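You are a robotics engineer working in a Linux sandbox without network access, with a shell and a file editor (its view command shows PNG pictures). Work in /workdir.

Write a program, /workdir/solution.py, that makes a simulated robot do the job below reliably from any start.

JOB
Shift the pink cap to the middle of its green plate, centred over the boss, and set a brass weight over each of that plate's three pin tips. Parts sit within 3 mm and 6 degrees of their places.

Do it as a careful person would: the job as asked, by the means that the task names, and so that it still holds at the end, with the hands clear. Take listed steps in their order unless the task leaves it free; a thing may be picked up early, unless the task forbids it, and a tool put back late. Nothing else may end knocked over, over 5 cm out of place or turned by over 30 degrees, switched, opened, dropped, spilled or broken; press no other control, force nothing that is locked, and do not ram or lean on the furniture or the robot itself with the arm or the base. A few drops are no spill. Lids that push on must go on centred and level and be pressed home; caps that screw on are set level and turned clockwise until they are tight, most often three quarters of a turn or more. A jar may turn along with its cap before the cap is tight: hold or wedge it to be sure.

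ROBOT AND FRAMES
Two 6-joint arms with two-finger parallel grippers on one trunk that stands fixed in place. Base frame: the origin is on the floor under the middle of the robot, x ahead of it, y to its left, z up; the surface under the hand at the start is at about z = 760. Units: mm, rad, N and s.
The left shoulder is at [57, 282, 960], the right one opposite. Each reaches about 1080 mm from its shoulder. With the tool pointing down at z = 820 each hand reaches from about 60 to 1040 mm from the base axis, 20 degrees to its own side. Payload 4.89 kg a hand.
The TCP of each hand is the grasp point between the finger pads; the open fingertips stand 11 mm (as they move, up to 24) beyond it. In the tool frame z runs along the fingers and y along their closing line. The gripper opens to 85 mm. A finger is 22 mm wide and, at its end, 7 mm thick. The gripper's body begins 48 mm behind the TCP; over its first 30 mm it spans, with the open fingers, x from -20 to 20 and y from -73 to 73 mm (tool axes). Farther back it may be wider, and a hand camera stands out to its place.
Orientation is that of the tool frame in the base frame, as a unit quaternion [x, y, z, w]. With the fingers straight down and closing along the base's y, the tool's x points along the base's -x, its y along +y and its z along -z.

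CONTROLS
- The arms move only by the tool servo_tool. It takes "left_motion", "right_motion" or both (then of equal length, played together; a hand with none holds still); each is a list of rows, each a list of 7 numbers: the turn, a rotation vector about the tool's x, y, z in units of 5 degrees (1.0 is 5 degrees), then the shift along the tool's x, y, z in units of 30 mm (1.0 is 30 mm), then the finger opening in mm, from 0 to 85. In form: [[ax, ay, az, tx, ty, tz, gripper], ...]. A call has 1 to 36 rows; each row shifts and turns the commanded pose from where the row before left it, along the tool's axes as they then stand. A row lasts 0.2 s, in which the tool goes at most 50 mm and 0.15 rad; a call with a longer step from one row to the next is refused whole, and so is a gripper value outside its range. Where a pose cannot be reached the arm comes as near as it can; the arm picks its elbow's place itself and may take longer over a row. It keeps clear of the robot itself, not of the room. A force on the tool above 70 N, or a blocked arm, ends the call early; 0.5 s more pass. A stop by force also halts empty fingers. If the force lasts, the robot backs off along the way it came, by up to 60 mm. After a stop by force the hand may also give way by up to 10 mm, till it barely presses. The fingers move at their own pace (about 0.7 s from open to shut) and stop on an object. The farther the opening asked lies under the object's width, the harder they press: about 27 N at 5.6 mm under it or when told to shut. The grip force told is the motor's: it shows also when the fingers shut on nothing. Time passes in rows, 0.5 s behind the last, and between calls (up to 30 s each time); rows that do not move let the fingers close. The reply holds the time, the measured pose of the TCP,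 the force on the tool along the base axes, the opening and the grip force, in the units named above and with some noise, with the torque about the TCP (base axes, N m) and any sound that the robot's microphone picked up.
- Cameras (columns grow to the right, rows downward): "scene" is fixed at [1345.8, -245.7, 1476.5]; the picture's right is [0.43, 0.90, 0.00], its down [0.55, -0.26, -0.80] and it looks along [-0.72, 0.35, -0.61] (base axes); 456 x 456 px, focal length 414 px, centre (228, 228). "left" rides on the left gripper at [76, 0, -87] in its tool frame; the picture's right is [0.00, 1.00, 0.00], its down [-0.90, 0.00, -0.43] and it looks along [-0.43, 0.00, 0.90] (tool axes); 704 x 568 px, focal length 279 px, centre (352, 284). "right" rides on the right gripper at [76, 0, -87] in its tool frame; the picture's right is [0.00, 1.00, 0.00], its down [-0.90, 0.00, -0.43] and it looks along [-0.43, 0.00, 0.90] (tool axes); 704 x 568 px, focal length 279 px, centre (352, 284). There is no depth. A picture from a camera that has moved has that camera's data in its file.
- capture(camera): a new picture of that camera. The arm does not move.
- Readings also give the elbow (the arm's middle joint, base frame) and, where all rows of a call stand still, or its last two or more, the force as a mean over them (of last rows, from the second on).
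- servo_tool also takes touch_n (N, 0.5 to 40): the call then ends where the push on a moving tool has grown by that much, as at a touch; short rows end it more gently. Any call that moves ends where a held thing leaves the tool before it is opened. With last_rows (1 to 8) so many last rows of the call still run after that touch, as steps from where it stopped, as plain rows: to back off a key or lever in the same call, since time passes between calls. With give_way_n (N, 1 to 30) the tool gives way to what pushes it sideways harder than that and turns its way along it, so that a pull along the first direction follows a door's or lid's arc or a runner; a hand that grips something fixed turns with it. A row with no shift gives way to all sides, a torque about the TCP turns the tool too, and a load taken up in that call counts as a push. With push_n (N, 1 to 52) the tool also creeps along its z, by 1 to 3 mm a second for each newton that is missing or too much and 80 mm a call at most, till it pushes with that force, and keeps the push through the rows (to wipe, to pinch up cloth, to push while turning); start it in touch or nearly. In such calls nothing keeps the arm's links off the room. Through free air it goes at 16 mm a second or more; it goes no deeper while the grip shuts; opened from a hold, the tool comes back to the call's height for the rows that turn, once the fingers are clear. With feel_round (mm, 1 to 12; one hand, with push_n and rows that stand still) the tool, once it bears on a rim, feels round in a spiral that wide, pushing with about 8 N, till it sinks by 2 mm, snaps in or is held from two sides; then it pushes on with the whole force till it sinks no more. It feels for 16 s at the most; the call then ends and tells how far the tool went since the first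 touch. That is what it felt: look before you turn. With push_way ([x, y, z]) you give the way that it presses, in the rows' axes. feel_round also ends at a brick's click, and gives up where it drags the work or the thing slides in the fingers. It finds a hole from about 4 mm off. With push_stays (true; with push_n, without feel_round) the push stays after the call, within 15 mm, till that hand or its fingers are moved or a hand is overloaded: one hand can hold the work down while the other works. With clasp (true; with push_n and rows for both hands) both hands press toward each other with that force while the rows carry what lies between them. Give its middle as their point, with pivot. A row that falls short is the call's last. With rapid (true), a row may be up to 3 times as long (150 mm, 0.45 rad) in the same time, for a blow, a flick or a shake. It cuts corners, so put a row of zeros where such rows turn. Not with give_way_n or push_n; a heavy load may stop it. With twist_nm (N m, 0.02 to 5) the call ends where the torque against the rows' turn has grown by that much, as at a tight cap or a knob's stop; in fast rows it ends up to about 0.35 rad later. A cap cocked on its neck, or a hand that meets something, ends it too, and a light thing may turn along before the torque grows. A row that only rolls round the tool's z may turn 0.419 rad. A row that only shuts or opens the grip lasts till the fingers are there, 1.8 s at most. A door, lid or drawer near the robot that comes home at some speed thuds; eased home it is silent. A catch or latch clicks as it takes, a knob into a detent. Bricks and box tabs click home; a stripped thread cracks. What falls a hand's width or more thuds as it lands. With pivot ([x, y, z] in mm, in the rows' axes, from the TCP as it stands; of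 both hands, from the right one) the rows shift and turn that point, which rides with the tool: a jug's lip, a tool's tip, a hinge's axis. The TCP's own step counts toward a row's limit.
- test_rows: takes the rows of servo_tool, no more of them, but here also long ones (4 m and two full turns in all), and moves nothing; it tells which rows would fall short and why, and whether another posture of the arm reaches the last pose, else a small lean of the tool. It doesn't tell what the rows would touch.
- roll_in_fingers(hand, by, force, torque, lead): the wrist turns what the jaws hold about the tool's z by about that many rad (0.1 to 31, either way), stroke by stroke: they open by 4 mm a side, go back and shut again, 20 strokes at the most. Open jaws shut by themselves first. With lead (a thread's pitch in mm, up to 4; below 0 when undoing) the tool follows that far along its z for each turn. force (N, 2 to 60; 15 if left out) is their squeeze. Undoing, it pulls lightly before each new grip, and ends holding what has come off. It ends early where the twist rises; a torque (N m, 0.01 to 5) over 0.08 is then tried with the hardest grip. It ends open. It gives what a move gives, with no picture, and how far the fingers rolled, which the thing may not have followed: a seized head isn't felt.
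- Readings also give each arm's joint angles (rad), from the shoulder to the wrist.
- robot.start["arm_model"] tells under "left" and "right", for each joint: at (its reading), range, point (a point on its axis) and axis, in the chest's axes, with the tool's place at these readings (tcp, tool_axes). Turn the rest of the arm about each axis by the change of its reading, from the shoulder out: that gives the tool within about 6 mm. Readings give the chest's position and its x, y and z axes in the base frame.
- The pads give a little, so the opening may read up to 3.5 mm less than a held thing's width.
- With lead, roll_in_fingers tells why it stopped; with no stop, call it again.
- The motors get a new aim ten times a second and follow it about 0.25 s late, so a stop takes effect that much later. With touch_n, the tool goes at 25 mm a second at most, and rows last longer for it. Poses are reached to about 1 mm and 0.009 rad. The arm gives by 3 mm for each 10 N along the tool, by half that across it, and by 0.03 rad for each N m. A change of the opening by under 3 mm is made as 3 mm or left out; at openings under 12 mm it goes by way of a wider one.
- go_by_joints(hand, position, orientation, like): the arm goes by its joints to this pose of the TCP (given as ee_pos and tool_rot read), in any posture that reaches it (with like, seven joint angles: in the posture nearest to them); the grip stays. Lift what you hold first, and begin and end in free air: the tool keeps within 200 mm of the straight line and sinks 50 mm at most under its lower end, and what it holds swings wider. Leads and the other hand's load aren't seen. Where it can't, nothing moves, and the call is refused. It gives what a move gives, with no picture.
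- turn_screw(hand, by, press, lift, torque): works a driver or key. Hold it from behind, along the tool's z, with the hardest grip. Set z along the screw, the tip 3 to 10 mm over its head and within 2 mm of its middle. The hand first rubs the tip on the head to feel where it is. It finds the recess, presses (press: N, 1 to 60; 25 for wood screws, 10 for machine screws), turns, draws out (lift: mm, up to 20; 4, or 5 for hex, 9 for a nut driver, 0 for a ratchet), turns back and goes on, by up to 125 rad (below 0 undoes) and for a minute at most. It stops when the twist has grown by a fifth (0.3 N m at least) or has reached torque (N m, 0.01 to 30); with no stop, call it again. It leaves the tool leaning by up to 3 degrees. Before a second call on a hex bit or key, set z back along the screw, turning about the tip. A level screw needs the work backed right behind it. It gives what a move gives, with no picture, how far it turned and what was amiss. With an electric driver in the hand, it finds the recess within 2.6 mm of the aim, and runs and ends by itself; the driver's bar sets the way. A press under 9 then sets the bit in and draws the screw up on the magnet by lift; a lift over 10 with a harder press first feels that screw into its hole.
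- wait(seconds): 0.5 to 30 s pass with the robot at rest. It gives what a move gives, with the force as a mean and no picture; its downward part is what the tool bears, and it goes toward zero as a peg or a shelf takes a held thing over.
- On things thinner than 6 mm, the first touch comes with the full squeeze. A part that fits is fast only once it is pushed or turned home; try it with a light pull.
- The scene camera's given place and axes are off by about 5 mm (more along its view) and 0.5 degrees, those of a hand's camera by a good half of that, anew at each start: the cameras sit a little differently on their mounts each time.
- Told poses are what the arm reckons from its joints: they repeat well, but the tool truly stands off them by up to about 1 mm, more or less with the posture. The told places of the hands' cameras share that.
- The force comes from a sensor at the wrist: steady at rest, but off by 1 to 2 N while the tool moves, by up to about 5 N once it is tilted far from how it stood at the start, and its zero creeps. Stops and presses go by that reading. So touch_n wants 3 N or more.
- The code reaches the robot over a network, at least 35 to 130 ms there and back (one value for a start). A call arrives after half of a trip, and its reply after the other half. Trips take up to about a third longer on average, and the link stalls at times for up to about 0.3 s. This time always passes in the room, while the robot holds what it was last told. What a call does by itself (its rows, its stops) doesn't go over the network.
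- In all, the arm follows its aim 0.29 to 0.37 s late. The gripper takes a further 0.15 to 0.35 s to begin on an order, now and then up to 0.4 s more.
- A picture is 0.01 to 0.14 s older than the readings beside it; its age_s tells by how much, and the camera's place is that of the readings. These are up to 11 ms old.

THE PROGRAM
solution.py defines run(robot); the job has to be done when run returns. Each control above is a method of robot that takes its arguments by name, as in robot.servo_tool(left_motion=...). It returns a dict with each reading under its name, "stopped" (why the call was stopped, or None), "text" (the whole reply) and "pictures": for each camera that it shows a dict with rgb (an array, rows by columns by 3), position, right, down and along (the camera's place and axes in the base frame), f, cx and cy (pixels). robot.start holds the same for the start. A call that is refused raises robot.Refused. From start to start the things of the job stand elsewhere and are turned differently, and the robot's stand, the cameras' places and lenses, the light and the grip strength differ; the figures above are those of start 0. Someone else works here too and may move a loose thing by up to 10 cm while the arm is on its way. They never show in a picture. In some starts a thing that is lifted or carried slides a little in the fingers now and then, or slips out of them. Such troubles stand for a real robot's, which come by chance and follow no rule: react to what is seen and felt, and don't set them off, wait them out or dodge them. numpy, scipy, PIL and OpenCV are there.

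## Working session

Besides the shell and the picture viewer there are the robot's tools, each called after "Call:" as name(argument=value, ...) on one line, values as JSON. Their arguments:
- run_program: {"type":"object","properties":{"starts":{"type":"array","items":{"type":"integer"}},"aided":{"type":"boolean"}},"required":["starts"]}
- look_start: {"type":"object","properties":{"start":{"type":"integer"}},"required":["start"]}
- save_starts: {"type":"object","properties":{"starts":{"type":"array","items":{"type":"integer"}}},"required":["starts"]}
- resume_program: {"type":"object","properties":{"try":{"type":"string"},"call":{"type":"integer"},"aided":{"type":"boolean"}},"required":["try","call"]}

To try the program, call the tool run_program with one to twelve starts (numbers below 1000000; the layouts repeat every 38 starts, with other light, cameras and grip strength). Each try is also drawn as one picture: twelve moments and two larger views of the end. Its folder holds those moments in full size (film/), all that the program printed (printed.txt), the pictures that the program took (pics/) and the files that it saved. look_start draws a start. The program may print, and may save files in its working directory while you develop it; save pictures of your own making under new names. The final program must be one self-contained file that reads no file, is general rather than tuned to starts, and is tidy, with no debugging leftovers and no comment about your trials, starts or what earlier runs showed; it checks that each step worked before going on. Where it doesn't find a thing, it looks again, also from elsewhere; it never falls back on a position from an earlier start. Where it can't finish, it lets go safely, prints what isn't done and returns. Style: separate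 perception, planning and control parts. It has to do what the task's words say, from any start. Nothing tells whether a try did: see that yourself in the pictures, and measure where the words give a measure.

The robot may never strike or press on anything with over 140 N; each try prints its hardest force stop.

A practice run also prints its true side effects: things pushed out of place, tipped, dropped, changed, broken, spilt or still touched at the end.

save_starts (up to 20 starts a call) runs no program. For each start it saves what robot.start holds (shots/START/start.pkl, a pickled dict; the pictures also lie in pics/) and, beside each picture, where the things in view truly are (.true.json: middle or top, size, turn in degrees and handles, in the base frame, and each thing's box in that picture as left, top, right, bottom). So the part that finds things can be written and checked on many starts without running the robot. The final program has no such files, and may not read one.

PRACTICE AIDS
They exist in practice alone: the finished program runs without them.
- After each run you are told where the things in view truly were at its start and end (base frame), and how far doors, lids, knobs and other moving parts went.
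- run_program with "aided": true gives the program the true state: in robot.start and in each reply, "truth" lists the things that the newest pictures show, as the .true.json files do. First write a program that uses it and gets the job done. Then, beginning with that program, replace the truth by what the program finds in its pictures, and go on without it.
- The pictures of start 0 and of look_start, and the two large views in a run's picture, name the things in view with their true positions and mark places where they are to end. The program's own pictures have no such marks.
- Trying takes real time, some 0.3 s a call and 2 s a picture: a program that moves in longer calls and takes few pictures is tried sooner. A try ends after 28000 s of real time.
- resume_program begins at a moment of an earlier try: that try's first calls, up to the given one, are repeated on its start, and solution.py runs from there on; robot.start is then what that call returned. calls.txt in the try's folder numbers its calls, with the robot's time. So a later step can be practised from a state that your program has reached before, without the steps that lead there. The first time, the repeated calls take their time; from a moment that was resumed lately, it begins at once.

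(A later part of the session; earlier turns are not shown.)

View /tmp/a.png

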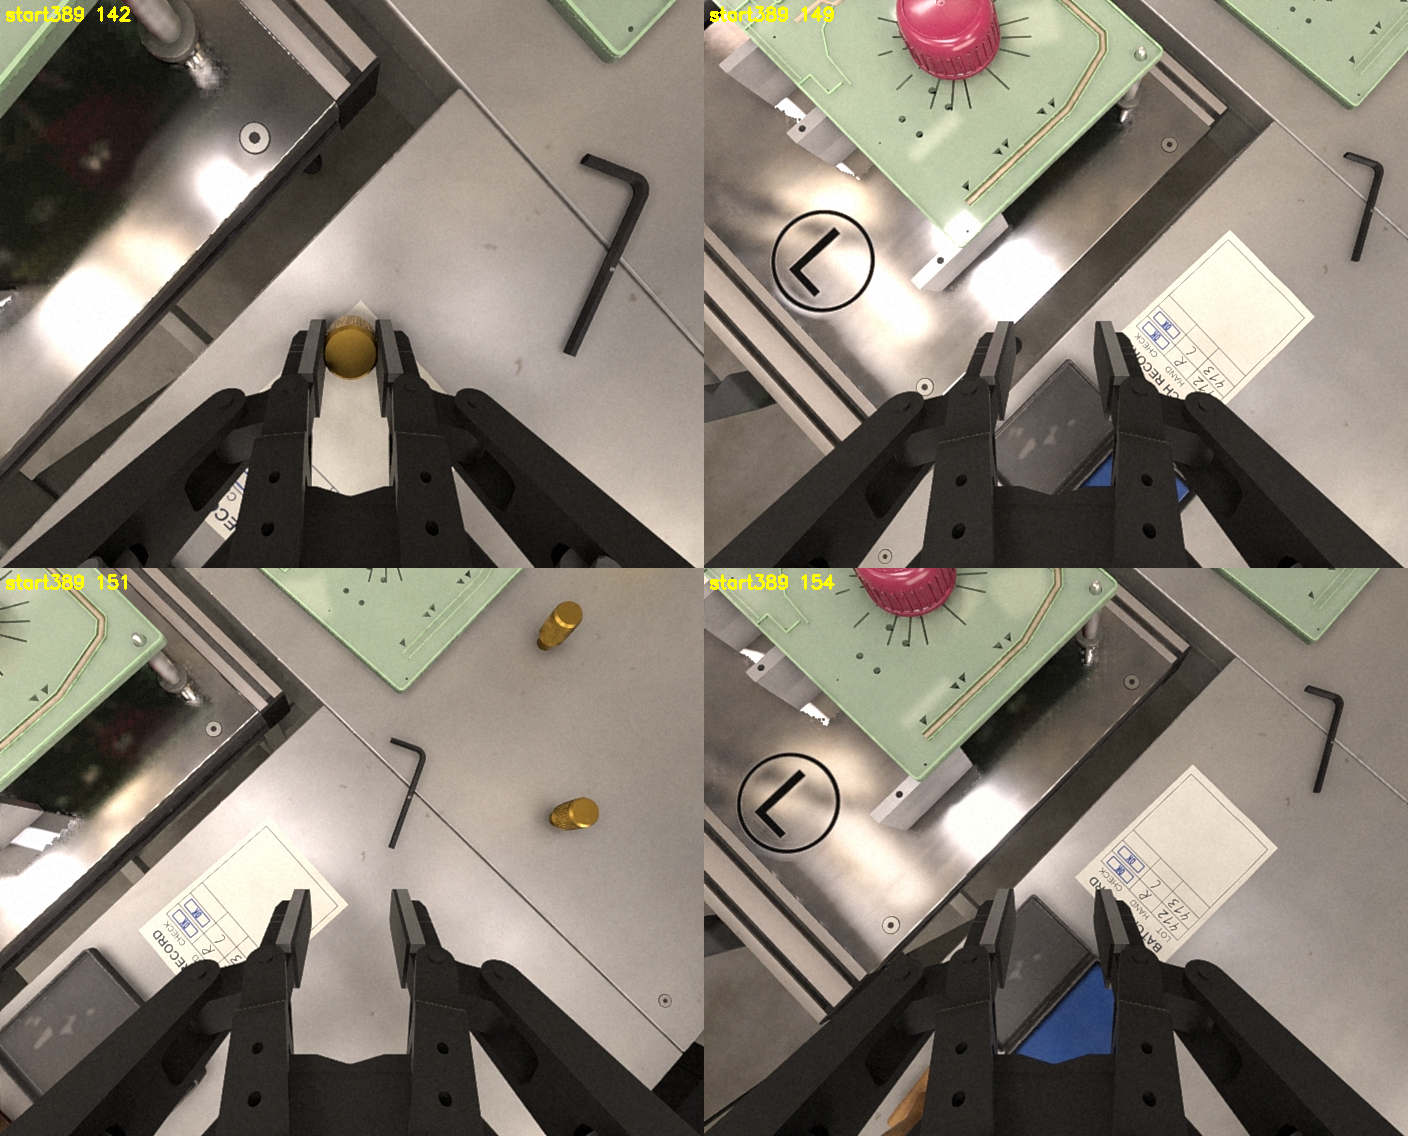

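Call:
run_program(starts=[392,393,394,395,396,397,398,399,400,401,402,403])

```text
start 392: the program ran to its end; ended at 297 s after 139 calls; force stops 0; side effects: none; picture: runs/032_start392/film.png
truly, at the start (base frame, mm): pink cap middle [797.0, 122.0, 817.0], turned -67.0 degrees; brass weight middle [539.0, -205.0, 775.0], turned -14.0 degrees; brass weight middle [395.0, -29.0, 775.0], turned 66.0 degrees; brass weight middle [376.0, -137.0, 775.0], turned 16.0 degrees; blank left-hand green plate middle [773.0, -161.0, 767.0], turned -88.0 degrees; sponge middle [560.0, -370.0, 776.0]; batch card middle [565.0, 185.0, 760.0], its own corners [[508.0, 115.0, 760.0], [612.0, 107.0, 760.0], [623.0, 255.0, 760.0], [518.0, 262.0, 760.0]], 100% lying open; ink pad middle [565.0, 345.0, 768.0], turned -90.0 degrees; bench scale middle [800.0, -425.0, 769.0], turned -90.0 degrees; bench scale tare button middle [701.0, -496.0, 779.0], slid to -0.0 (shut 0.0, open 2.0); rubber stamp middle [585.0, 460.0, 799.0], turned -85.0 degrees; hex key middle [550.0, 15.0, 762.0], turned -65.0 degrees; sample cup middle [610.0, -560.0, 793.0], turned -90.0 degrees; glue pump middle [867.0, -615.0, 934.0], slid to -0.0 (shut 0.0, open 13.0)
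truly, at the end (base frame, mm): pink cap middle [882.0, 174.0, 815.0], turned 39.0 degrees; brass weight middle [979.0, 81.0, 817.0], turned 5.0 degrees; brass weight middle [767.0, 80.0, 817.0], turned 90.0 degrees; brass weight middle [979.0, 198.0, 817.0], turned 58.0 degrees; scrap tin middle [535.0, -735.0, 785.0], turned -90.0 degrees; sample cup middle [610.0, -560.0, 793.0], turned -90.0 degrees; mixing stick middle [633.0, -750.0, 831.0], turned -90.0 degrees; rubber stamp middle [585.0, 460.0, 799.0], turned -85.0 degrees; sample cup middle [650.0, -645.0, 793.0], turned -90.0 degrees; stick pot middle [650.0, -750.0, 797.0], turned -90.0 degrees; sponge middle [560.0, -370.0, 776.0]
truly, parts that move: bench scale tare button slides from 0 (shut) to 2 (open) mm: -0 at the start, -0 to -0 on the way, -0 at the end; glue pump slides from 0 (shut) to 13 (open) mm: -0 at the start, -0 to -0 on the way, -0 at the end; short fixture drawer slides from 0 (shut) to 420 (open) mm: 0 at the start, 0 to 0 on the way, 0 at the end
Trouble: the weight is no longer where it was seen.
Done: the cap and the three weights are in place.

start 393: the program ran to its end; ended at 286 s after 128 calls; force stops 0; side effects: none; picture: runs/032_start393/film.png
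truly, at the start (base frame, mm): pink cap middle [789.0, -37.0, 771.0], turned -154.0 degrees; brass weight middle [646.0, -161.0, 775.0], turned 101.0 degrees; brass weight middle [568.0, -236.0, 775.0], turned 153.0 degrees; brass weight middle [634.0, -266.0, 775.0], turned -117.0 degrees; batch card middle [665.0, 135.0, 760.0], its own corners [[608.0, 65.0, 760.0], [712.0, 57.0, 760.0], [723.0, 205.0, 760.0], [618.0, 212.0, 760.0]], 100% lying open; hex key middle [650.0, -35.0, 762.0], turned -65.0 degrees; ink pad middle [665.0, 295.0, 768.0], turned -90.0 degrees; sponge middle [660.0, -420.0, 776.0]
truly, at the end (base frame, mm): pink cap middle [982.0, 125.0, 815.0], turned -35.0 degrees; brass weight middle [1078.0, 31.0, 817.0], turned 142.0 degrees; brass weight middle [867.0, 30.0, 817.0], turned -180.0 degrees; brass weight middle [1078.0, 148.0, 817.0], turned -9.0 degrees
truly, parts that move: short fixture drawer slides from 0 (shut) to 420 (open) mm: 0 at the start, 0 to 0 on the way, 0 at the end; bench scale tare button slides from 0 (shut) to 2 (open) mm: -0 at the start, -0 to -0 on the way, -0 at the end
Done: the cap and the three weights are in place.

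start 394: the program ran to its end; ended at 435 s after 190 calls; force stops 0; side effects: none; picture: runs/032_start394/film.png
truly, at the start (base frame, mm): pink cap middle [801.0, 71.0, 796.0], turned -173.0 degrees; brass weight middle [447.0, -238.0, 775.0], turned 104.0 degrees; brass weight middle [398.0, -44.0, 775.0], turned -153.0 degrees; brass weight middle [450.0, -45.0, 775.0], turned -132.0 degrees; ink pad middle [615.0, 345.0, 768.0], turned -90.0 degrees; batch card middle [615.0, 185.0, 760.0], its own corners [[557.0, 115.0, 760.0], [662.0, 108.0, 760.0], [673.0, 255.0, 760.0], [568.0, 262.0, 760.0]], 100% lying open; sponge middle [610.0, -370.0, 776.0]; hex key middle [600.0, 15.0, 762.0], turned -65.0 degrees; rubber stamp middle [635.0, 460.0, 799.0], turned -85.0 degrees; blank left-hand green plate middle [823.0, -161.0, 767.0], turned -88.0 degrees
truly, at the end (base frame, mm): pink cap middle [931.0, 174.0, 815.0], turned -56.0 degrees; brass weight middle [817.0, 80.0, 817.0], turned 142.0 degrees; brass weight middle [1028.0, 198.0, 817.0], turned 116.0 degrees; brass weight middle [1028.0, 81.0, 817.0], turned -28.0 degrees; scrap tin middle [585.0, -735.0, 785.0], turned -90.0 degrees; sample cup middle [660.0, -560.0, 793.0], turned -90.0 degrees; rubber stamp middle [635.0, 460.0, 799.0], turned -85.0 degrees
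truly, parts that move: short fixture drawer slides from 0 (shut) to 420 (open) mm: 0 at the start, 0 to 0 on the way, 0 at the end
Trouble: the weight is no longer where it was seen.
Trouble: stopped in row 10 (left hand): the held thing left the tool.
Done: the cap and the three weights are in place.

start 395: the program ran to its end; ended at 696 s after 336 calls; force stops 0; side effects: hold weight on the floor; picture: runs/032_start395/film.png
truly, at the start (base frame, mm): pink cap middle [756.0, 116.0, 773.0], turned -94.0 degrees; brass weight middle [534.0, -179.0, 775.0], turned 91.0 degrees; brass weight middle [649.0, -155.0, 775.0], turned -146.0 degrees; brass weight middle [597.0, -196.0, 775.0], turned 73.0 degrees; batch card middle [665.0, 135.0, 760.0], its own corners [[608.0, 65.0, 760.0], [712.0, 57.0, 760.0], [723.0, 205.0, 760.0], [618.0, 212.0, 760.0]], 100% lying open; ink pad middle [665.0, 295.0, 768.0], turned -90.0 degrees; rubber stamp middle [685.0, 410.0, 799.0], turned -85.0 degrees; sponge middle [660.0, -420.0, 776.0]; hex key middle [650.0, -35.0, 762.0], turned -65.0 degrees
truly, at the end (base frame, mm): pink cap middle [982.0, 123.0, 815.0], turned -142.0 degrees
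truly, parts that move: short fixture drawer slides from 0 (shut) to 420 (open) mm: 0 at the start, 0 to 0.1 on the way, 0.1 at the end; bench scale tare button slides from 0 (shut) to 2 (open) mm: -0 at the start, -0 to -0 on the way, -0 at the end
Trouble: stopped in row 15 (left hand): the held thing left the tool.
Trouble: stopped in row 5 (left hand): the held thing left the tool.
Trouble: the left hand did not get where it was sent.
Trouble: stopped in row 24 (left hand): the held thing left the tool.
There is no weight that can be taken.
There is no weight that can be taken.
Not done: a weight over the near corner pin.

start 396: the program ran to its end; ended at 250 s after 119 calls; force stops 0; side effects: none; picture: runs/032_start396/film.png
truly, at the start (base frame, mm): pink cap middle [861.0, 227.0, 816.0], turned 140.0 degrees; brass weight middle [641.0, -37.0, 775.0], turned -132.0 degrees; brass weight middle [626.0, -97.0, 775.0], turned -38.0 degrees; brass weight middle [586.0, 4.0, 775.0], turned 99.0 degrees; sponge middle [660.0, -270.0, 776.0]; batch card middle [665.0, 285.0, 760.0], its own corners [[608.0, 215.0, 760.0], [712.0, 207.0, 760.0], [723.0, 355.0, 760.0], [618.0, 362.0, 760.0]], 100% lying open; ink pad middle [665.0, 445.0, 768.0], turned -90.0 degrees; hex key middle [650.0, 115.0, 762.0], turned -65.0 degrees; rubber stamp middle [685.0, 560.0, 799.0], turned -85.0 degrees; blank left-hand green plate middle [873.0, -61.0, 767.0], turned -88.0 degrees; sample cup middle [710.0, -460.0, 793.0], turned -90.0 degrees; bench scale tare button middle [801.0, -396.0, 779.0], slid to -0.0 (shut 0.0, open 2.0)
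truly, at the end (base frame, mm): pink cap middle [981.0, 273.0, 815.0], turned 149.0 degrees; brass weight middle [867.0, 180.0, 817.0], turned -111.0 degrees; brass weight middle [1078.0, 180.0, 817.0], turned 7.0 degrees; brass weight middle [1079.0, 298.0, 817.0], turned 129.0 degrees; scrap tin middle [635.0, -635.0, 785.0], turned -90.0 degrees
truly, parts that move: bench scale tare button slides from 0 (shut) to 2 (open) mm: -0 at the start, -0 to -0 on the way, -0 at the end; short fixture drawer slides from 0 (shut) to 420 (open) mm: 0 at the start, 0 to 0 on the way, 0 at the end
Trouble: the weight is no longer where it was seen.
Done: the cap and the three weights are in place.

start 397: the program ran to its end; ended at 461 s after 193 calls; force stops 0; side effects: none; picture: runs/032_start397/film.png
truly, at the start (base frame, mm): pink cap middle [815.0, 153.0, 817.0], turned 162.0 degrees; brass weight middle [424.0, 18.0, 775.0], turned 129.0 degrees; brass weight middle [470.0, -95.0, 775.0], turned 144.0 degrees; brass weight middle [528.0, -95.0, 775.0], turned 80.0 degrees; ink pad middle [565.0, 395.0, 768.0], turned -90.0 degrees; batch card middle [565.0, 235.0, 760.0], its own corners [[507.0, 165.0, 760.0], [612.0, 158.0, 760.0], [623.0, 305.0, 760.0], [518.0, 312.0, 760.0]], 100% lying open; rubber stamp middle [585.0, 510.0, 799.0], turned -85.0 degrees; sponge middle [560.0, -320.0, 776.0]; glued left-hand green plate middle [916.0, 227.0, 805.0], turned -90.0 degrees; blank left-hand green plate middle [773.0, -111.0, 767.0], turned -88.0 degrees; hex key middle [550.0, 65.0, 762.0], turned -65.0 degrees
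truly, at the end (base frame, mm): pink cap middle [882.0, 223.0, 815.0], turned 171.0 degrees; brass weight middle [978.0, 131.0, 817.0], turned 152.0 degrees; brass weight middle [767.0, 131.0, 817.0], turned 172.0 degrees; brass weight middle [978.0, 248.0, 817.0], turned -6.0 degrees; scrap tin middle [535.0, -685.0, 785.0], turned -90.0 degrees; rubber stamp middle [585.0, 510.0, 799.0], turned -85.0 degrees; sample cup middle [610.0, -510.0, 793.0], turned -90.0 degrees; sample cup middle [650.0, -595.0, 793.0], turned -90.0 degrees; stick pot middle [650.0, -700.0, 797.0], turned -90.0 degrees; ink pad middle [565.0, 395.0, 768.0], turned -90.0 degrees
truly, parts that move: short fixture drawer slides from 0 (shut) to 420 (open) mm: 0 at the start, 0 to 0 on the way, 0 at the end; bench scale tare button slides from 0 (shut) to 2 (open) mm: -0 at the start, -0 to -0 on the way, -0 at the end
Trouble: stopped in row 7 (left hand): the held thing left the tool.
Trouble: stopped in row 11 (right hand): the held thing left the tool.
Done: the cap and the three weights are in place.

start 398: the program ran to its end; ended at 284 s after 136 calls; force stops 0; side effects: none; picture: runs/032_start398/film.png
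truly, at the start (base frame, mm): pink cap middle [818.0, 216.0, 817.0], turned -10.0 degrees; brass weight middle [513.0, -142.0, 775.0], turned -23.0 degrees; brass weight middle [559.0, -174.0, 775.0], turned 164.0 degrees; brass weight middle [516.0, 2.0, 775.0], turned -53.0 degrees; sponge middle [610.0, -320.0, 776.0]; ink pad middle [615.0, 395.0, 768.0], turned -90.0 degrees; batch card middle [615.0, 235.0, 760.0], its own corners [[558.0, 165.0, 760.0], [662.0, 157.0, 760.0], [673.0, 305.0, 760.0], [568.0, 312.0, 760.0]], 100% lying open; rubber stamp middle [635.0, 510.0, 799.0], turned -85.0 degrees; blank left-hand green plate middle [823.0, -111.0, 767.0], turned -88.0 degrees; hex key middle [600.0, 65.0, 762.0], turned -65.0 degrees; bench scale tare button middle [751.0, -446.0, 779.0], slid to -0.0 (shut 0.0, open 2.0); sample cup middle [660.0, -510.0, 793.0], turned -90.0 degrees; bench scale middle [850.0, -375.0, 769.0], turned -90.0 degrees
truly, at the end (base frame, mm): pink cap middle [931.0, 224.0, 815.0], turned -11.0 degrees; brass weight middle [817.0, 131.0, 817.0], turned 8.0 degrees; brass weight middle [1029.0, 248.0, 817.0], turned -144.0 degrees; brass weight middle [1028.0, 131.0, 817.0], turned -31.0 degrees; scrap tin middle [585.0, -685.0, 785.0], turned -90.0 degrees; rubber stamp middle [635.0, 510.0, 799.0], turned -85.0 degrees; mixing stick middle [683.0, -700.0, 831.0], turned -90.0 degrees; sample cup middle [660.0, -510.0, 793.0], turned -90.0 degrees
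truly, parts that move: bench scale tare button slides from 0 (shut) to 2 (open) mm: -0 at the start, -0 to -0 on the way, -0 at the end; short fixture drawer slides from 0 (shut) to 420 (open) mm: 0 at the start, 0 to 0 on the way, 0 at the end
Done: the cap and the three weights are in place.

start 399: the program ran to its end; ended at 334 s after 144 calls; force stops 0; side effects: none; picture: runs/032_start399/film.png
truly, at the start (base frame, mm): pink cap middle [823.0, -45.0, 772.0], turned 86.0 degrees; brass weight middle [627.0, -60.0, 775.0], turned 96.0 degrees; brass weight middle [515.0, -241.0, 775.0], turned 2.0 degrees; brass weight middle [407.0, -208.0, 775.0], turned -81.0 degrees; sponge middle [560.0, -420.0, 776.0]; ink pad middle [565.0, 295.0, 768.0], turned -90.0 degrees; batch card middle [565.0, 135.0, 760.0], its own corners [[507.0, 65.0, 760.0], [612.0, 58.0, 760.0], [623.0, 205.0, 760.0], [518.0, 212.0, 760.0]], 100% lying open; rubber stamp middle [585.0, 410.0, 799.0], turned -85.0 degrees; sample cup middle [610.0, -610.0, 793.0], turned -90.0 degrees; bench scale tare button middle [701.0, -546.0, 779.0], slid to -0.0 (shut 0.0, open 2.0); blank left-hand green plate middle [773.0, -211.0, 767.0], turned -88.0 degrees; hex key middle [550.0, -35.0, 762.0], turned -65.0 degrees; bench scale middle [800.0, -475.0, 769.0], turned -90.0 degrees
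truly, at the end (base frame, mm): pink cap middle [881.0, 125.0, 815.0], turned 109.0 degrees; brass weight middle [978.0, 31.0, 817.0], turned 107.0 degrees; brass weight middle [767.0, 31.0, 817.0], turned 25.0 degrees; brass weight middle [979.0, 148.0, 817.0], turned -47.0 degrees; sample cup middle [610.0, -610.0, 793.0], turned -90.0 degrees; scrap tin middle [535.0, -785.0, 785.0], turned -90.0 degrees; sponge middle [560.0, -420.0, 776.0]; sample cup middle [650.0, -695.0, 793.0], turned -90.0 degrees
truly, parts that move: bench scale tare button slides from 0 (shut) to 2 (open) mm: -0 at the start, -0 to -0 on the way, -0 at the end; short fixture drawer slides from 0 (shut) to 420 (open) mm: 0 at the start, 0 to 0.2 on the way, 0.1 at the end
Trouble: stopped in row 8 (left hand): the held thing left the tool.
Done: the cap and the three weights are in place.

start 400: the program ran to its end; ended at 305 s after 146 calls; force stops 0; side effects: none; picture: runs/032_start400/film.png
truly, at the start (base frame, mm): pink cap middle [844.0, 241.0, 816.0], turned -94.0 degrees; brass weight middle [617.0, -125.0, 775.0], turned -113.0 degrees; brass weight middle [464.0, -40.0, 775.0], turned -76.0 degrees; brass weight middle [675.0, 89.0, 775.0], turned 154.0 degrees; sponge middle [610.0, -270.0, 776.0]; hex key middle [600.0, 115.0, 762.0], turned -65.0 degrees; ink pad middle [615.0, 445.0, 768.0], turned -90.0 degrees; batch card middle [615.0, 285.0, 760.0], its own corners [[558.0, 215.0, 760.0], [662.0, 207.0, 760.0], [673.0, 355.0, 760.0], [568.0, 362.0, 760.0]], 100% lying open; blank left-hand green plate middle [823.0, -61.0, 767.0], turned -88.0 degrees; rubber stamp middle [635.0, 560.0, 799.0], turned -85.0 degrees
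truly, at the end (base frame, mm): pink cap middle [932.0, 274.0, 815.0], turned -93.0 degrees; brass weight middle [817.0, 180.0, 817.0], turned -86.0 degrees; brass weight middle [1029.0, 181.0, 817.0], turned -15.0 degrees; brass weight middle [1029.0, 298.0, 817.0], turned 171.0 degrees; scrap tin middle [585.0, -635.0, 785.0], turned -90.0 degrees; mixing stick middle [683.0, -650.0, 831.0], turned -90.0 degrees; ink pad middle [615.0, 445.0, 768.0], turned -90.0 degrees
truly, parts that move: short fixture drawer slides from 0 (shut) to 420 (open) mm: 0 at the start, 0 to 0 on the way, 0 at the end; bench scale tare button slides from 0 (shut) to 2 (open) mm: -0 at the start, -0 to -0 on the way, -0 at the end
Trouble: the weight is no longer where it was seen.
Trouble: stopped in row 26 (left hand): the held thing left the tool.
Done: the cap and the three weights are in place.

start 401: the program ran to its end; ended at 238 s after 107 calls; force stops 0; side effects: none; picture: runs/032_start401/film.png
truly, at the start (base frame, mm): pink cap middle [834.0, 62.0, 816.0], turned -161.0 degrees; brass weight middle [460.0, -104.0, 775.0], turned 111.0 degrees; brass weight middle [480.0, -348.0, 775.0], turned -147.0 degrees; brass weight middle [568.0, -184.0, 775.0], turned -47.0 degrees; sponge middle [560.0, -420.0, 776.0]; batch card middle [565.0, 135.0, 760.0], its own corners [[507.0, 65.0, 760.0], [612.0, 58.0, 760.0], [623.0, 205.0, 760.0], [518.0, 212.0, 760.0]], 100% lying open; ink pad middle [565.0, 295.0, 768.0], turned -90.0 degrees; hex key middle [550.0, -35.0, 762.0], turned -65.0 degrees; rubber stamp middle [585.0, 410.0, 799.0], turned -85.0 degrees
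truly, at the end (base frame, mm): pink cap middle [881.0, 123.0, 815.0], turned -155.0 degrees; brass weight middle [767.0, 31.0, 817.0], turned 132.0 degrees; brass weight middle [978.0, 31.0, 817.0], turned -96.0 degrees; brass weight middle [979.0, 148.0, 817.0], turned -17.0 degrees; sample cup middle [610.0, -610.0, 793.0], turned -90.0 degrees; scrap tin middle [535.0, -785.0, 785.0], turned -90.0 degrees; sponge middle [560.0, -420.0, 776.0]; sample cup middle [650.0, -695.0, 793.0], turned -90.0 degrees; rubber stamp middle [585.0, 410.0, 799.0], turned -85.0 degrees
truly, parts that move: short fixture drawer slides from 0 (shut) to 420 (open) mm: 0 at the start, 0 to 0 on the way, 0 at the end; bench scale tare button slides from 0 (shut) to 2 (open) mm: -0 at the start, -0 to -0 on the way, -0 at the end
Done: the cap and the three weights are in place.

start 402: the program ran to its end; ended at 354 s after 151 calls; force stops 0; side effects: none; picture: runs/032_start402/film.png
truly, at the start (base frame, mm): pink cap middle [842.0, 87.0, 816.0], turned 54.0 degrees; brass weight middle [516.0, -296.0, 775.0], turned -101.0 degrees; brass weight middle [596.0, -250.0, 775.0], turned -77.0 degrees; brass weight middle [611.0, -175.0, 775.0], turned 3.0 degrees; batch card middle [615.0, 135.0, 760.0], its own corners [[557.0, 65.0, 760.0], [662.0, 58.0, 760.0], [673.0, 205.0, 760.0], [568.0, 212.0, 760.0]], 100% lying open; sponge middle [610.0, -420.0, 776.0]; hex key middle [600.0, -35.0, 762.0], turned -65.0 degrees; ink pad middle [615.0, 295.0, 768.0], turned -90.0 degrees; sample cup middle [660.0, -610.0, 793.0], turned -90.0 degrees; blank left-hand green plate middle [823.0, -211.0, 767.0], turned -88.0 degrees; rubber stamp middle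 [635.0, 410.0, 799.0], turned -85.0 degrees; bench scale middle [850.0, -475.0, 769.0], turned -90.0 degrees; glued left-hand green plate middle [966.0, 127.0, 805.0], turned -90.0 degrees
truly, at the end (base frame, mm): pink cap middle [932.0, 124.0, 815.0], turned 58.0 degrees; brass weight middle [1028.0, 148.0, 817.0], turned -161.0 degrees; brass weight middle [1028.0, 31.0, 817.0], turned -34.0 degrees; brass weight middle [817.0, 31.0, 817.0], turned 24.0 degrees; scrap tin middle [585.0, -785.0, 785.0], turned -90.0 degrees; sample cup middle [660.0, -610.0, 793.0], turned -90.0 degrees
truly, parts that move: short fixture drawer slides from 0 (shut) to 420 (open) mm: -0 at the start, -0 to -0 on the way, 0 at the end
Trouble: the weight is no longer where it was seen.
Done: the cap and the three weights are in place.

start 403: the program ran to its end; ended at 259 s after 117 calls; force stops 0; side effects: none; picture: runs/032_start403/film.png
truly, at the start (base frame, mm): pink cap middle [905.0, 287.0, 815.0], turned -20.0 degrees; brass weight middle [533.0, -95.0, 775.0], turned 39.0 degrees; brass weight middle [497.0, -46.0, 775.0], turned 18.0 degrees; brass weight middle [536.0, 22.0, 775.0], turned -98.0 degrees; batch card middle [565.0, 285.0, 760.0], its own corners [[507.0, 215.0, 760.0], [612.0, 208.0, 760.0], [623.0, 355.0, 760.0], [518.0, 362.0, 760.0]], 100% lying open; ink pad middle [565.0, 445.0, 768.0], turned -90.0 degrees; hex key middle [550.0, 115.0, 762.0], turned -65.0 degrees; rubber stamp middle [585.0, 560.0, 799.0], turned -85.0 degrees; sponge middle [560.0, -270.0, 776.0]; glued left-hand green plate middle [916.0, 277.0, 805.0], turned -90.0 degrees; blank left-hand green plate middle [773.0, -61.0, 767.0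], turned -88.0 degrees; short fixture drawer middle [891.0, 405.0, 750.0], slid to 0.0 (shut 0.0, open 420.0)
truly, at the end (base frame, mm): pink cap middle [882.0, 273.0, 815.0], turned -20.0 degrees; brass weight middle [979.0, 181.0, 817.0], turned 67.0 degrees; brass weight middle [766.0, 181.0, 817.0], turned 44.0 degrees; brass weight middle [978.0, 298.0, 817.0], turned -70.0 degrees; scrap tin middle [535.0, -635.0, 785.0], turned -90.0 degrees; mixing stick middle [633.0, -650.0, 831.0], turned -90.0 degrees; rubber stamp middle [585.0, 560.0, 799.0], turned -85.0 degrees; ink pad middle [565.0, 445.0, 768.0], turned -90.0 degrees; stick pot middle [650.0, -650.0, 797.0], turned -90.0 degrees; sample cup middle [610.0, -460.0, 793.0], turned -90.0 degrees; sample cup middle [650.0, -545.0, 793.0], turned -90.0 degrees
truly, parts that move: short fixture drawer slides from 0 (shut) to 420 (open) mm: 0 at the start, 0 to 0 on the way, 0 at the end; bench scale tare button slides from 0 (shut) to 2 (open) mm: -0 at the start, -0 to -0 on the way, -0 at the end
Done: the cap and the three weights are in place.
```

View /workdir/runs/032_start395/film.png

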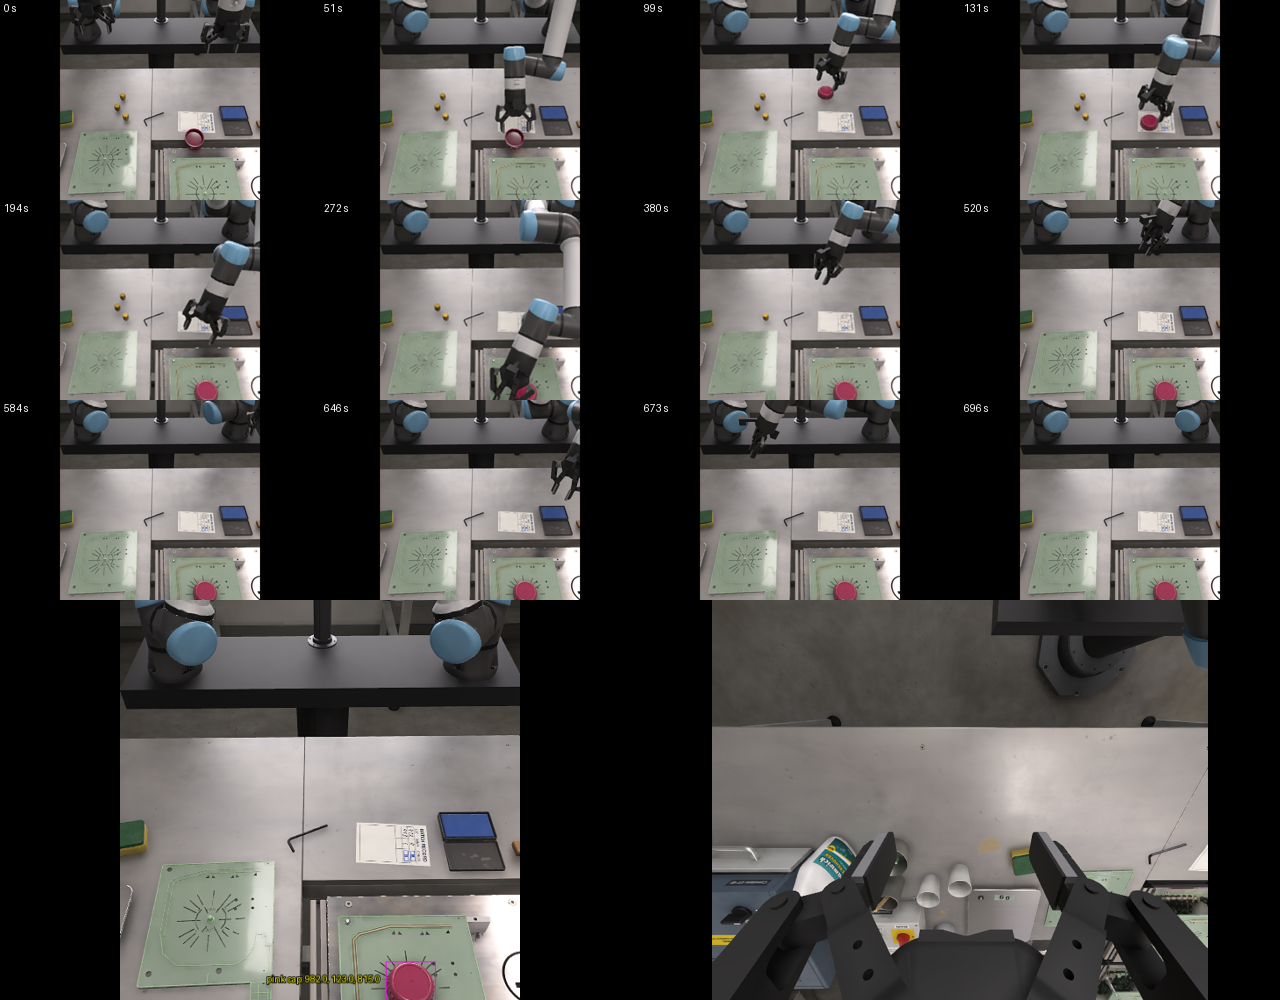

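```bash
cd /workdir && cat dev/t40.py && python dev/t40.py 032_start395 0 240; awk '{printf "%s:%s:%s  ", $1,$2,substr($4,1,3)}' runs/032_start395/calls.txt | cut -c1-4500
```

```text
import sys,glob,json,os,numpy as np
np.set_printoptions(suppress=True,precision=2,linewidth=200)
r,a,b=sys.argv[1],int(sys.argv[2]),int(sys.argv[3])
for f in sorted(glob.glob(f'/workdir/runs/{r}/pics/*.json')):
    n=int(os.path.basename(f)[:3])
    if a<=n<=b:
        j=json.load(open(f)); R=np.array([j['right'],j['down'],j['along']]); p=np.array(j['position'])
        x=-0.9*R[1]-0.43*R[2]; z=-0.43*R[1]+0.9*R[2]
        print(os.path.basename(f),(p-76*x+87*z).round(),z)
000_left.json [ 603.  194. 1077.] [-0.  0. -1.]
000_right.json [ 505. -241. 1092.] [ 0. -0. -1.]
000_scene.json [1224.  -10. 1452.] [-0.93  0.01 -0.37]
004_left.json [ 640.  229. 1001.] [ 0.36 -0.34 -0.87]
006_left.json [855. 230. 893.] [ 0.59 -0.49 -0.64]
009_left.json [924. 173. 892.] [ 0.2  -0.16 -0.96]
011_left.json [903. 203. 893.] [-0.06 -0.16 -0.98]
014_left.json [987. 124. 892.] [ 0.5   0.05 -0.86]
017_left.json [758. 283. 893.] [ 0.36 -0.34 -0.87]
019_left.json [592. 109. 893.] [ 0.36 -0.34 -0.86]
022_left.json [ 428.  152. 1090.] [ 0.07 -0.05 -0.99]
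025_left.json [750. 118. 827.] [ 0.65  0.03 -0.76]
028_left.json [750. 118. 782.] [ 0.65  0.03 -0.76]
037_left.json [504. 119. 823.] [-0.45  0.78 -0.42]
045_left.json [562. 272. 892.] [ 0.32 -0.38 -0.86]
047_left.json [400.  92. 893.] [ 0.16 -0.2  -0.96]
050_left.json [505. 104. 829.] [ 0.23 -0.26 -0.94]
053_left.json [505. 104. 784.] [ 0.23 -0.26 -0.94]
062_left.json [707. 269. 893.] [ 0.35 -0.35 -0.86]
064_left.json [536. 102. 893.] [ 0.35 -0.35 -0.86]
067_left.json [676. 105. 830.] [ 0.24 -0.24 -0.94]
070_left.json [676. 104. 785.] [ 0.24 -0.25 -0.94]
078_left.json [707. 270. 893.] [ 0.35 -0.36 -0.86]
080_left.json [535. 103. 892.] [ 0.36 -0.35 -0.86]
083_left.json [679. 106. 829.] [ 0.24 -0.24 -0.94]
086_left.json [679. 106. 785.] [ 0.24 -0.24 -0.94]
093_left.json [982. 126. 846.] [ 0.26 -0.22 -0.94]
100_left.json [969. 279. 912.] [ 0.39 -0.32 -0.86]
103_left.json [828. 109. 911.] [ 0.39 -0.32 -0.86]
105_left.json [951. 242. 894.] [ 0.39 -0.32 -0.86]
107_left.json [882. 118. 892.] [ 0.2  -0.16 -0.96]
110_left.json [983. 281. 894.] [ 0.38 -0.31 -0.87]
112_left.json [829.  95. 893.] [ 0.39 -0.31 -0.87]
114_left.json [982. 125. 871.] [ 0.27 -0.21 -0.94]
118_left.json [981. 125. 827.] [ 0.27 -0.21 -0.94]
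125_left.json [983. 123. 847.] [ 0.27 -0.21 -0.94]
131_left.json [970. 280. 912.] [ 0.38 -0.31 -0.87]
134_left.json [828. 111. 911.] [ 0.39 -0.31 -0.86]
136_left.json [611. -27. 892.] [ 0.16 -0.47 -0.87]
138_left.json [ 383. -104.  892.] [ 0.16 -0.47 -0.86]
141_left.json [ 529. -162.  837.] [ 0.13 -0.8  -0.58]
144_left.json [ 529. -162.  792.] [ 0.13 -0.8  -0.58]
152_left.json [1062.   42.  853.] [ 0.7  -0.41 -0.58]
159_left.json [1024.  233.  911.] [ 0.37 -0.33 -0.87]
161_left.json [877.  70. 912.] [ 0.37 -0.33 -0.87]
163_left.json [668. -42. 895.] [ 0.17 -0.46 -0.87]
165_left.json [ 444. -127.  896.] [ 0.17 -0.47 -0.86]
168_left.json [ 592. -184.  838.] [ 0.21 -0.67 -0.71]
171_left.json [ 591. -185.  794.] [ 0.21 -0.67 -0.71]
179_left.json [1068.  155.  855.] [ 0.64 -0.29 -0.71]
188_left.json [670. -46. 893.] [ 0.17 -0.47 -0.87]
190_left.json [ 445. -129.  893.] [ 0.17 -0.47 -0.87]
192_left.json [ 587. -184.  837.] [ 0.45 -0.62 -0.64]
196_left.json [ 587. -184.  792.] [ 0.45 -0.62 -0.64]
202_left.json [714. 241. 893.] [ 0.34 -0.37 -0.86]
205_left.json [537.  79. 894.] [ 0.34 -0.37 -0.86]
207_left.json [667. -45. 893.] [ 0.18 -0.47 -0.86]
209_left.json [ 442. -129.  894.] [ 0.17 -0.46 -0.87]
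211_left.json [ 643. -143.  838.] [ 0.27 -0.71 -0.64]
214_left.json [ 643. -144.  794.] [ 0.27 -0.71 -0.64]
222_left.json [1064.  150.  856.] [ 0.76  0.04 -0.64]
228_left.json [1065.  150.  855.] [ 0.76  0.04 -0.65]
239_left.json [1017.  292.  910.] [ 0.38 -0.32 -0.87]
1:4.0:ser  2:9.7:ser  3:9.8:cap  4:13.5:ser  5:13.5:cap  6:16.2:ser  7:16.3:cap  8:20.0:ser  9:20.1:cap  10:24.0:ser  11:24.0:cap  12:32.7:ser  13:32.7:cap  14:35.6:ser  15:35.7:cap  16:42.1:ser  17:42.1:cap  18:50.5:ser  19:50.6:cap  20:53.3:ser  21:55.3:ser  22:55.4:cap  23:57.7:ser  24:64.2:ser  25:65.4:ser  26:69.1:ser  27:70.5:ser  28:70.5:cap  29:72.1:ser  30:74.6:ser  31:76.5:ser  32:78.9:ser  33:90.2:ser  34:90.3:cap  35:93.4:ser  36:93.4:cap  37:98.6:ser  38:98.7:cap  39:101.4:ser  40:103.4:ser  41:103.5:cap  42:105.8:ser  43:109.2:ser  44:111.0:ser  45:113.5:ser  46:120.1:ser  47:120.1:cap  48:123.2:ser  49:123.3:cap  50:131.3:ser  51:131.4:cap  52:134.1:ser  53:136.5:ser  54:136.6:cap  55:138.9:ser  56:140.3:ser  57:142.0:ser  58:144.4:ser  59:150.3:ser  60:150.4:cap  61:153.5:ser  62:153.6:cap  63:162.1:ser  64:162.2:cap  65:164.9:ser  66:167.3:ser  67:167.4:cap  68:169.7:ser  69:174.7:ser  70:176.0:ser  71:178.6:ser  72:180.1:ser  73:180.1:cap  74:181.7:ser  75:184.2:ser  76:186.2:ser  77:188.7:ser  78:191.3:ser  79:191.4:cap  80:194.3:ser  81:194.3:cap  82:197.1:ser  83:197.2:cap  84:199.7:ser  85:199.7:cap  86:205.6:ser  87:205.7:cap  88:208.6:ser  89:208.6:cap  90:214.2:ser  91:214.2:cap  92:216.9:ser  93:219.4:ser  94:219.4:cap  95:221.8:ser  96:223.4:ser  97:224.6:ser  98:227.3:ser  99:228.7:ser  100:228.8:cap  101:230.4:ser  102:233.2:ser  103:235.1:ser  104:237.5:ser  105:240.2:ser  106:240.2:cap  107:243.1:ser  108:243.2:cap  109:247.3:ser  110:247.4:cap  111:250.3:ser  112:250.4:cap  113:257.0:ser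  114:257.0:cap  115:259.8:ser  116:261.9:ser  117:261.9:cap  118:264.3:ser  119:272.2:ser  120:273.6:ser  121:274.8:ser  122:277.1:ser  123:278.5:ser  124:278.6:cap  125:280.2:ser  126:283.1:ser  127:285.0:ser  128:287.4:ser  129:290.3:ser  130:290.3:cap  131:293.2:ser  132:293.3:cap  133:296.5:ser  134:296.5:cap  135:299.5:ser  136:299.5:cap  137:304.9:ser  138:304.9:cap  139:307.7:ser  140:310.2:ser  141:310.2:cap  142:312.6:ser  143:320.5:ser  144:322.1:ser  145:323.4:ser  146:325.6:ser  147:327.1:ser  148:327.1:cap  149:328.8:ser  150:330.2:ser  151:335.5:ser  152:337.4:ser  153:339.2:ser  154:341.7:ser  155:344.6:ser  156:344.7:cap  157:347.6:ser  158:347.6:cap  159:353.7:ser  160:353.8:cap  161:356.6:ser  162:359.1:ser  163:359.1:cap  164:361.5:ser  165:366.8:ser  166:369.0:ser  167:371.5:ser  168:377.2:ser  169:377.3:cap  170:380.2:ser  171:380.2:cap  172:383.0:ser  173:383.0:cap  174:385.9:ser  175:386.0:cap  176:391.9:ser  177:391.9:cap  178:394.7:ser  179:396.8:ser  180:396.8:cap  181:398.4:ser  182:406.3:ser  183:410.7:ser  184:412.0:ser  185:414.2:ser  186:415.7:ser  187:415.7:cap  188:417.4:ser  189:418.9:ser  190:422.8:ser  191:424.2:ser  192:425.9:ser  193:425.9:cap  194:427.6:ser  195:429.4:ser  196:446.9:ser  197:448.5:ser  198:450.3:ser  199:452.8:ser  200:460.6:ser  201:464.5:ser  202:464.5:cap  203:467.4:ser  204:467.5:cap  205:470.6:ser  206:470.7:cap  207:473.6:ser  208:473.6:cap  209:476.3:ser  210:476.4:cap  211:479.3:ser  212:479.4:cap  213:483.9:ser  214:483.9:cap  215:486.2:ser  216:486.3:cap  217:489.5:ser  218:489.6:cap  219:495.7:ser  220:495.7:cap  221:498.6:ser  222:498.7:cap  223:502.6:ser  224:502.6:cap  225:507.2:ser  226:507.3:cap  227:510.2:ser  228:510.2:cap  229:514.1:ser  230:514.2:cap  231:520.3:ser  232:520.4:cap  233:520.5:cap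  234:523.8:ser  235:523.8:cap  236:523.9:cap  237:527.2:ser  238:527.3:cap  239:530.2:ser  240:530.2:cap  241:534.6:ser  242:534.6:cap  243:534.8:cap  244:538.9:ser  245:538.9:cap  246:539.0:cap  247:542.9:ser  248:543.0:cap  249:545.9:ser  250:546.0:cap  251:550.5:ser  252:550.5:cap  253:550.7:cap  254:555.3:ser  255:555.4:cap  256:558.3:ser  257:558.3:cap  258:562.2:ser  259:562.3:cap  260:562.4:cap  261:565.3:ser  262:565.4:cap  263:567.7:ser  264:567.7:cap  265:571.0:ser  266:571.0:cap  267:575.7:ser  268:575.7:cap  269:578.6:ser  270:578.7:cap  271:583.6:ser  272:583.7:cap  273:583.8:cap  274:587.0:ser  275:587.0:cap  276:588.5:ser  277:588.6:cap  278:592.1:ser  279:592.2:cap  280:597.7:ser  281:597.8:cap  282:600.7:ser  283:600.7:cap  284:604.7:ser  285:604.7:cap  286:612.6:ser  287:612.6:cap  288:615.0:ser  289:615.0:cap  290:618.2:ser  291:618.2:cap  292:622.8:ser  293:622.9:cap  294:625.8:ser  295:625.8:cap  296:629.6:ser  297:629.6:cap  298:632.5:ser  299:632.6:cap  300:636.6:ser  301:636.6:cap  302:642.2:ser  303:642.3:cap  304:642.4:cap  305:645.7:ser  306:645.7:cap  307:645.8:cap  308:649.1:ser  309:649.2:cap  310:652.1:ser 
```

```bash
cd /workdir && grep -l "Not done" runs/*/printed.txt | tr '\n' ' '; echo; wc -l src/*.py; cat src/a_head.py; python dev/pics.py 032_start395:202,205,112,107
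```

```text
runs/008_start0/printed.txt runs/008_start1/printed.txt runs/008_start2/printed.txt runs/009_start2/printed.txt runs/009_start5/printed.txt runs/010_start0/printed.txt runs/015_start118/printed.txt runs/016_start167/printed.txt runs/018_start15/printed.txt runs/018_start36/printed.txt runs/019_start5/printed.txt runs/019_start7/printed.txt runs/019_start9/printed.txt runs/022_start12/printed.txt runs/022_start9/printed.txt runs/024_start194/printed.txt runs/026_start196/printed.txt runs/026_start200/printed.txt runs/027_start200/printed.txt runs/030_start11/printed.txt runs/031_start389/printed.txt runs/032_start395/printed.txt 
  136 src/a_head.py
  479 src/b_perception.py
  319 src/c_planning.py
  241 src/d_control.py
  345 src/e_job.py
 1520 total
"""Centre the pink cap over the boss of its green plate and set a brass weight over each pin tip.

Units are mm, rad, N and s; places are in the base frame unless said otherwise.
The parts of the program: geometry, perception, planning, control, and the job itself.
"""
from collections import Counter, namedtuple
from contextlib import contextmanager
from itertools import product

import cv2
import numpy as np
from scipy.ndimage import gaussian_filter1d
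from scipy.spatial.transform import Rotation

BENCH_Z = 760.0
UP = np.array([0.0, 0.0, 1.0])
DEG = np.pi / 180


class Trouble(Exception):
    """A step did not work out."""


TROUBLES = (Trouble, ValueError, cv2.error)  # the last two come from fits to unusable pictures


@contextmanager
def reporting():
    """Tells of a step that does not work out, and goes on after it."""
    try:
        yield
    except TROUBLES as trouble:
        print(f"Trouble: {trouble}.")


# ======================================================================================
# Geometry
# ======================================================================================

def norm(v):
    return float(np.linalg.norm(v))


def unit(v):
    return np.asarray(v, float) / norm(v)


def cross(a, b):
    return np.array([a[1] * b[2] - a[2] * b[1], a[2] * b[0] - a[0] * b[2], a[0] * b[1] - a[1] * b[0]])


def apart(a, b):
    """The horizontal distance between places."""
    return np.linalg.norm((a - b)[..., :2], axis=-1)


def is_new(place, others, distance=25.0):
    return np.all([apart(place, other) > distance for other in others], axis=0)


def angle(a, b):
    return float(np.arccos(np.clip(unit(a) @ unit(b), -1, 1)))


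def level(azimuth):
    """The horizontal unit vector with this azimuth."""
    return np.stack([np.cos(azimuth), np.sin(azimuth), 0.0 * azimuth], -1)


def rotation(vector):
    return cv2.Rodrigues(np.asarray(vector, float))[0]


def rotation_vector(matrix):
    return Rotation.from_matrix(matrix).as_rotvec()


class Pose:
    """A rigid placement: the origin p and the axes as the columns of R."""

    def __init__(self, p=(0, 0, 0), R=np.eye(3)):
        self.p, self.R = np.asarray(p, float), R

    @classmethod
    def along(cls, p, axis):
        """A pose with its z along the axis and its y horizontal."""
        z = unit(axis)
        y = unit(cross(UP, z)) if abs(z[2]) < 1 - 1e-9 else np.array([0.0, 1.0, 0.0])
        return cls(p, np.column_stack([cross(y, z), y, z]))

    @property
    def axis(self):
        return self.R[..., 2]

    def __matmul__(self, other):
        return Pose(self.p + self.R @ other.p, self.R @ other.R)

    def inverse(self):
        return Pose(-self.p @ self.R, self.R.T)

    def place(self, points):
        """From this pose's frame into the outer one."""
        return np.asarray(points) @ self.R.T + self.p

    def local(self, points):
        """From the outer frame into this pose's."""
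        return (np.asarray(points) - self.p) @ self.R

    def shifted(self, shift):
        return Pose(self.p + shift, self.R)

    def at_height(self, z):
        return self.shifted(UP * (z - self.p[..., 2:]))

    def nudged(self, step):
        """Shifted by step[:3] and turned by step[3:], both along its own axes."""
        return self @ Pose(step[:3], rotation(step[3:]))

    def spun(self, turn):
        return self @ Pose(R=rotation(UP * turn))

    def flipped(self):
        return self @ Pose(R=np.diag([-1.0, 1.0, -1.0]))

    def step_to(self, other):
        """The step for which nudged() gives the other pose."""
        return np.r_[self.local(other.p), rotation_vector(self.R.T @ other.R)]


def leaning(p, azimuth, lean):
    """A tool pose with the camera on the side of the azimuth and the fingers leaning that way."""
    ahead = level(azimuth)
    x, z = ahead * np.cos(lean) + UP * np.sin(lean), ahead * np.sin(lean) - UP * np.cos(lean)
    return Pose(p, np.column_stack([x, cross(z, x), z]))
```

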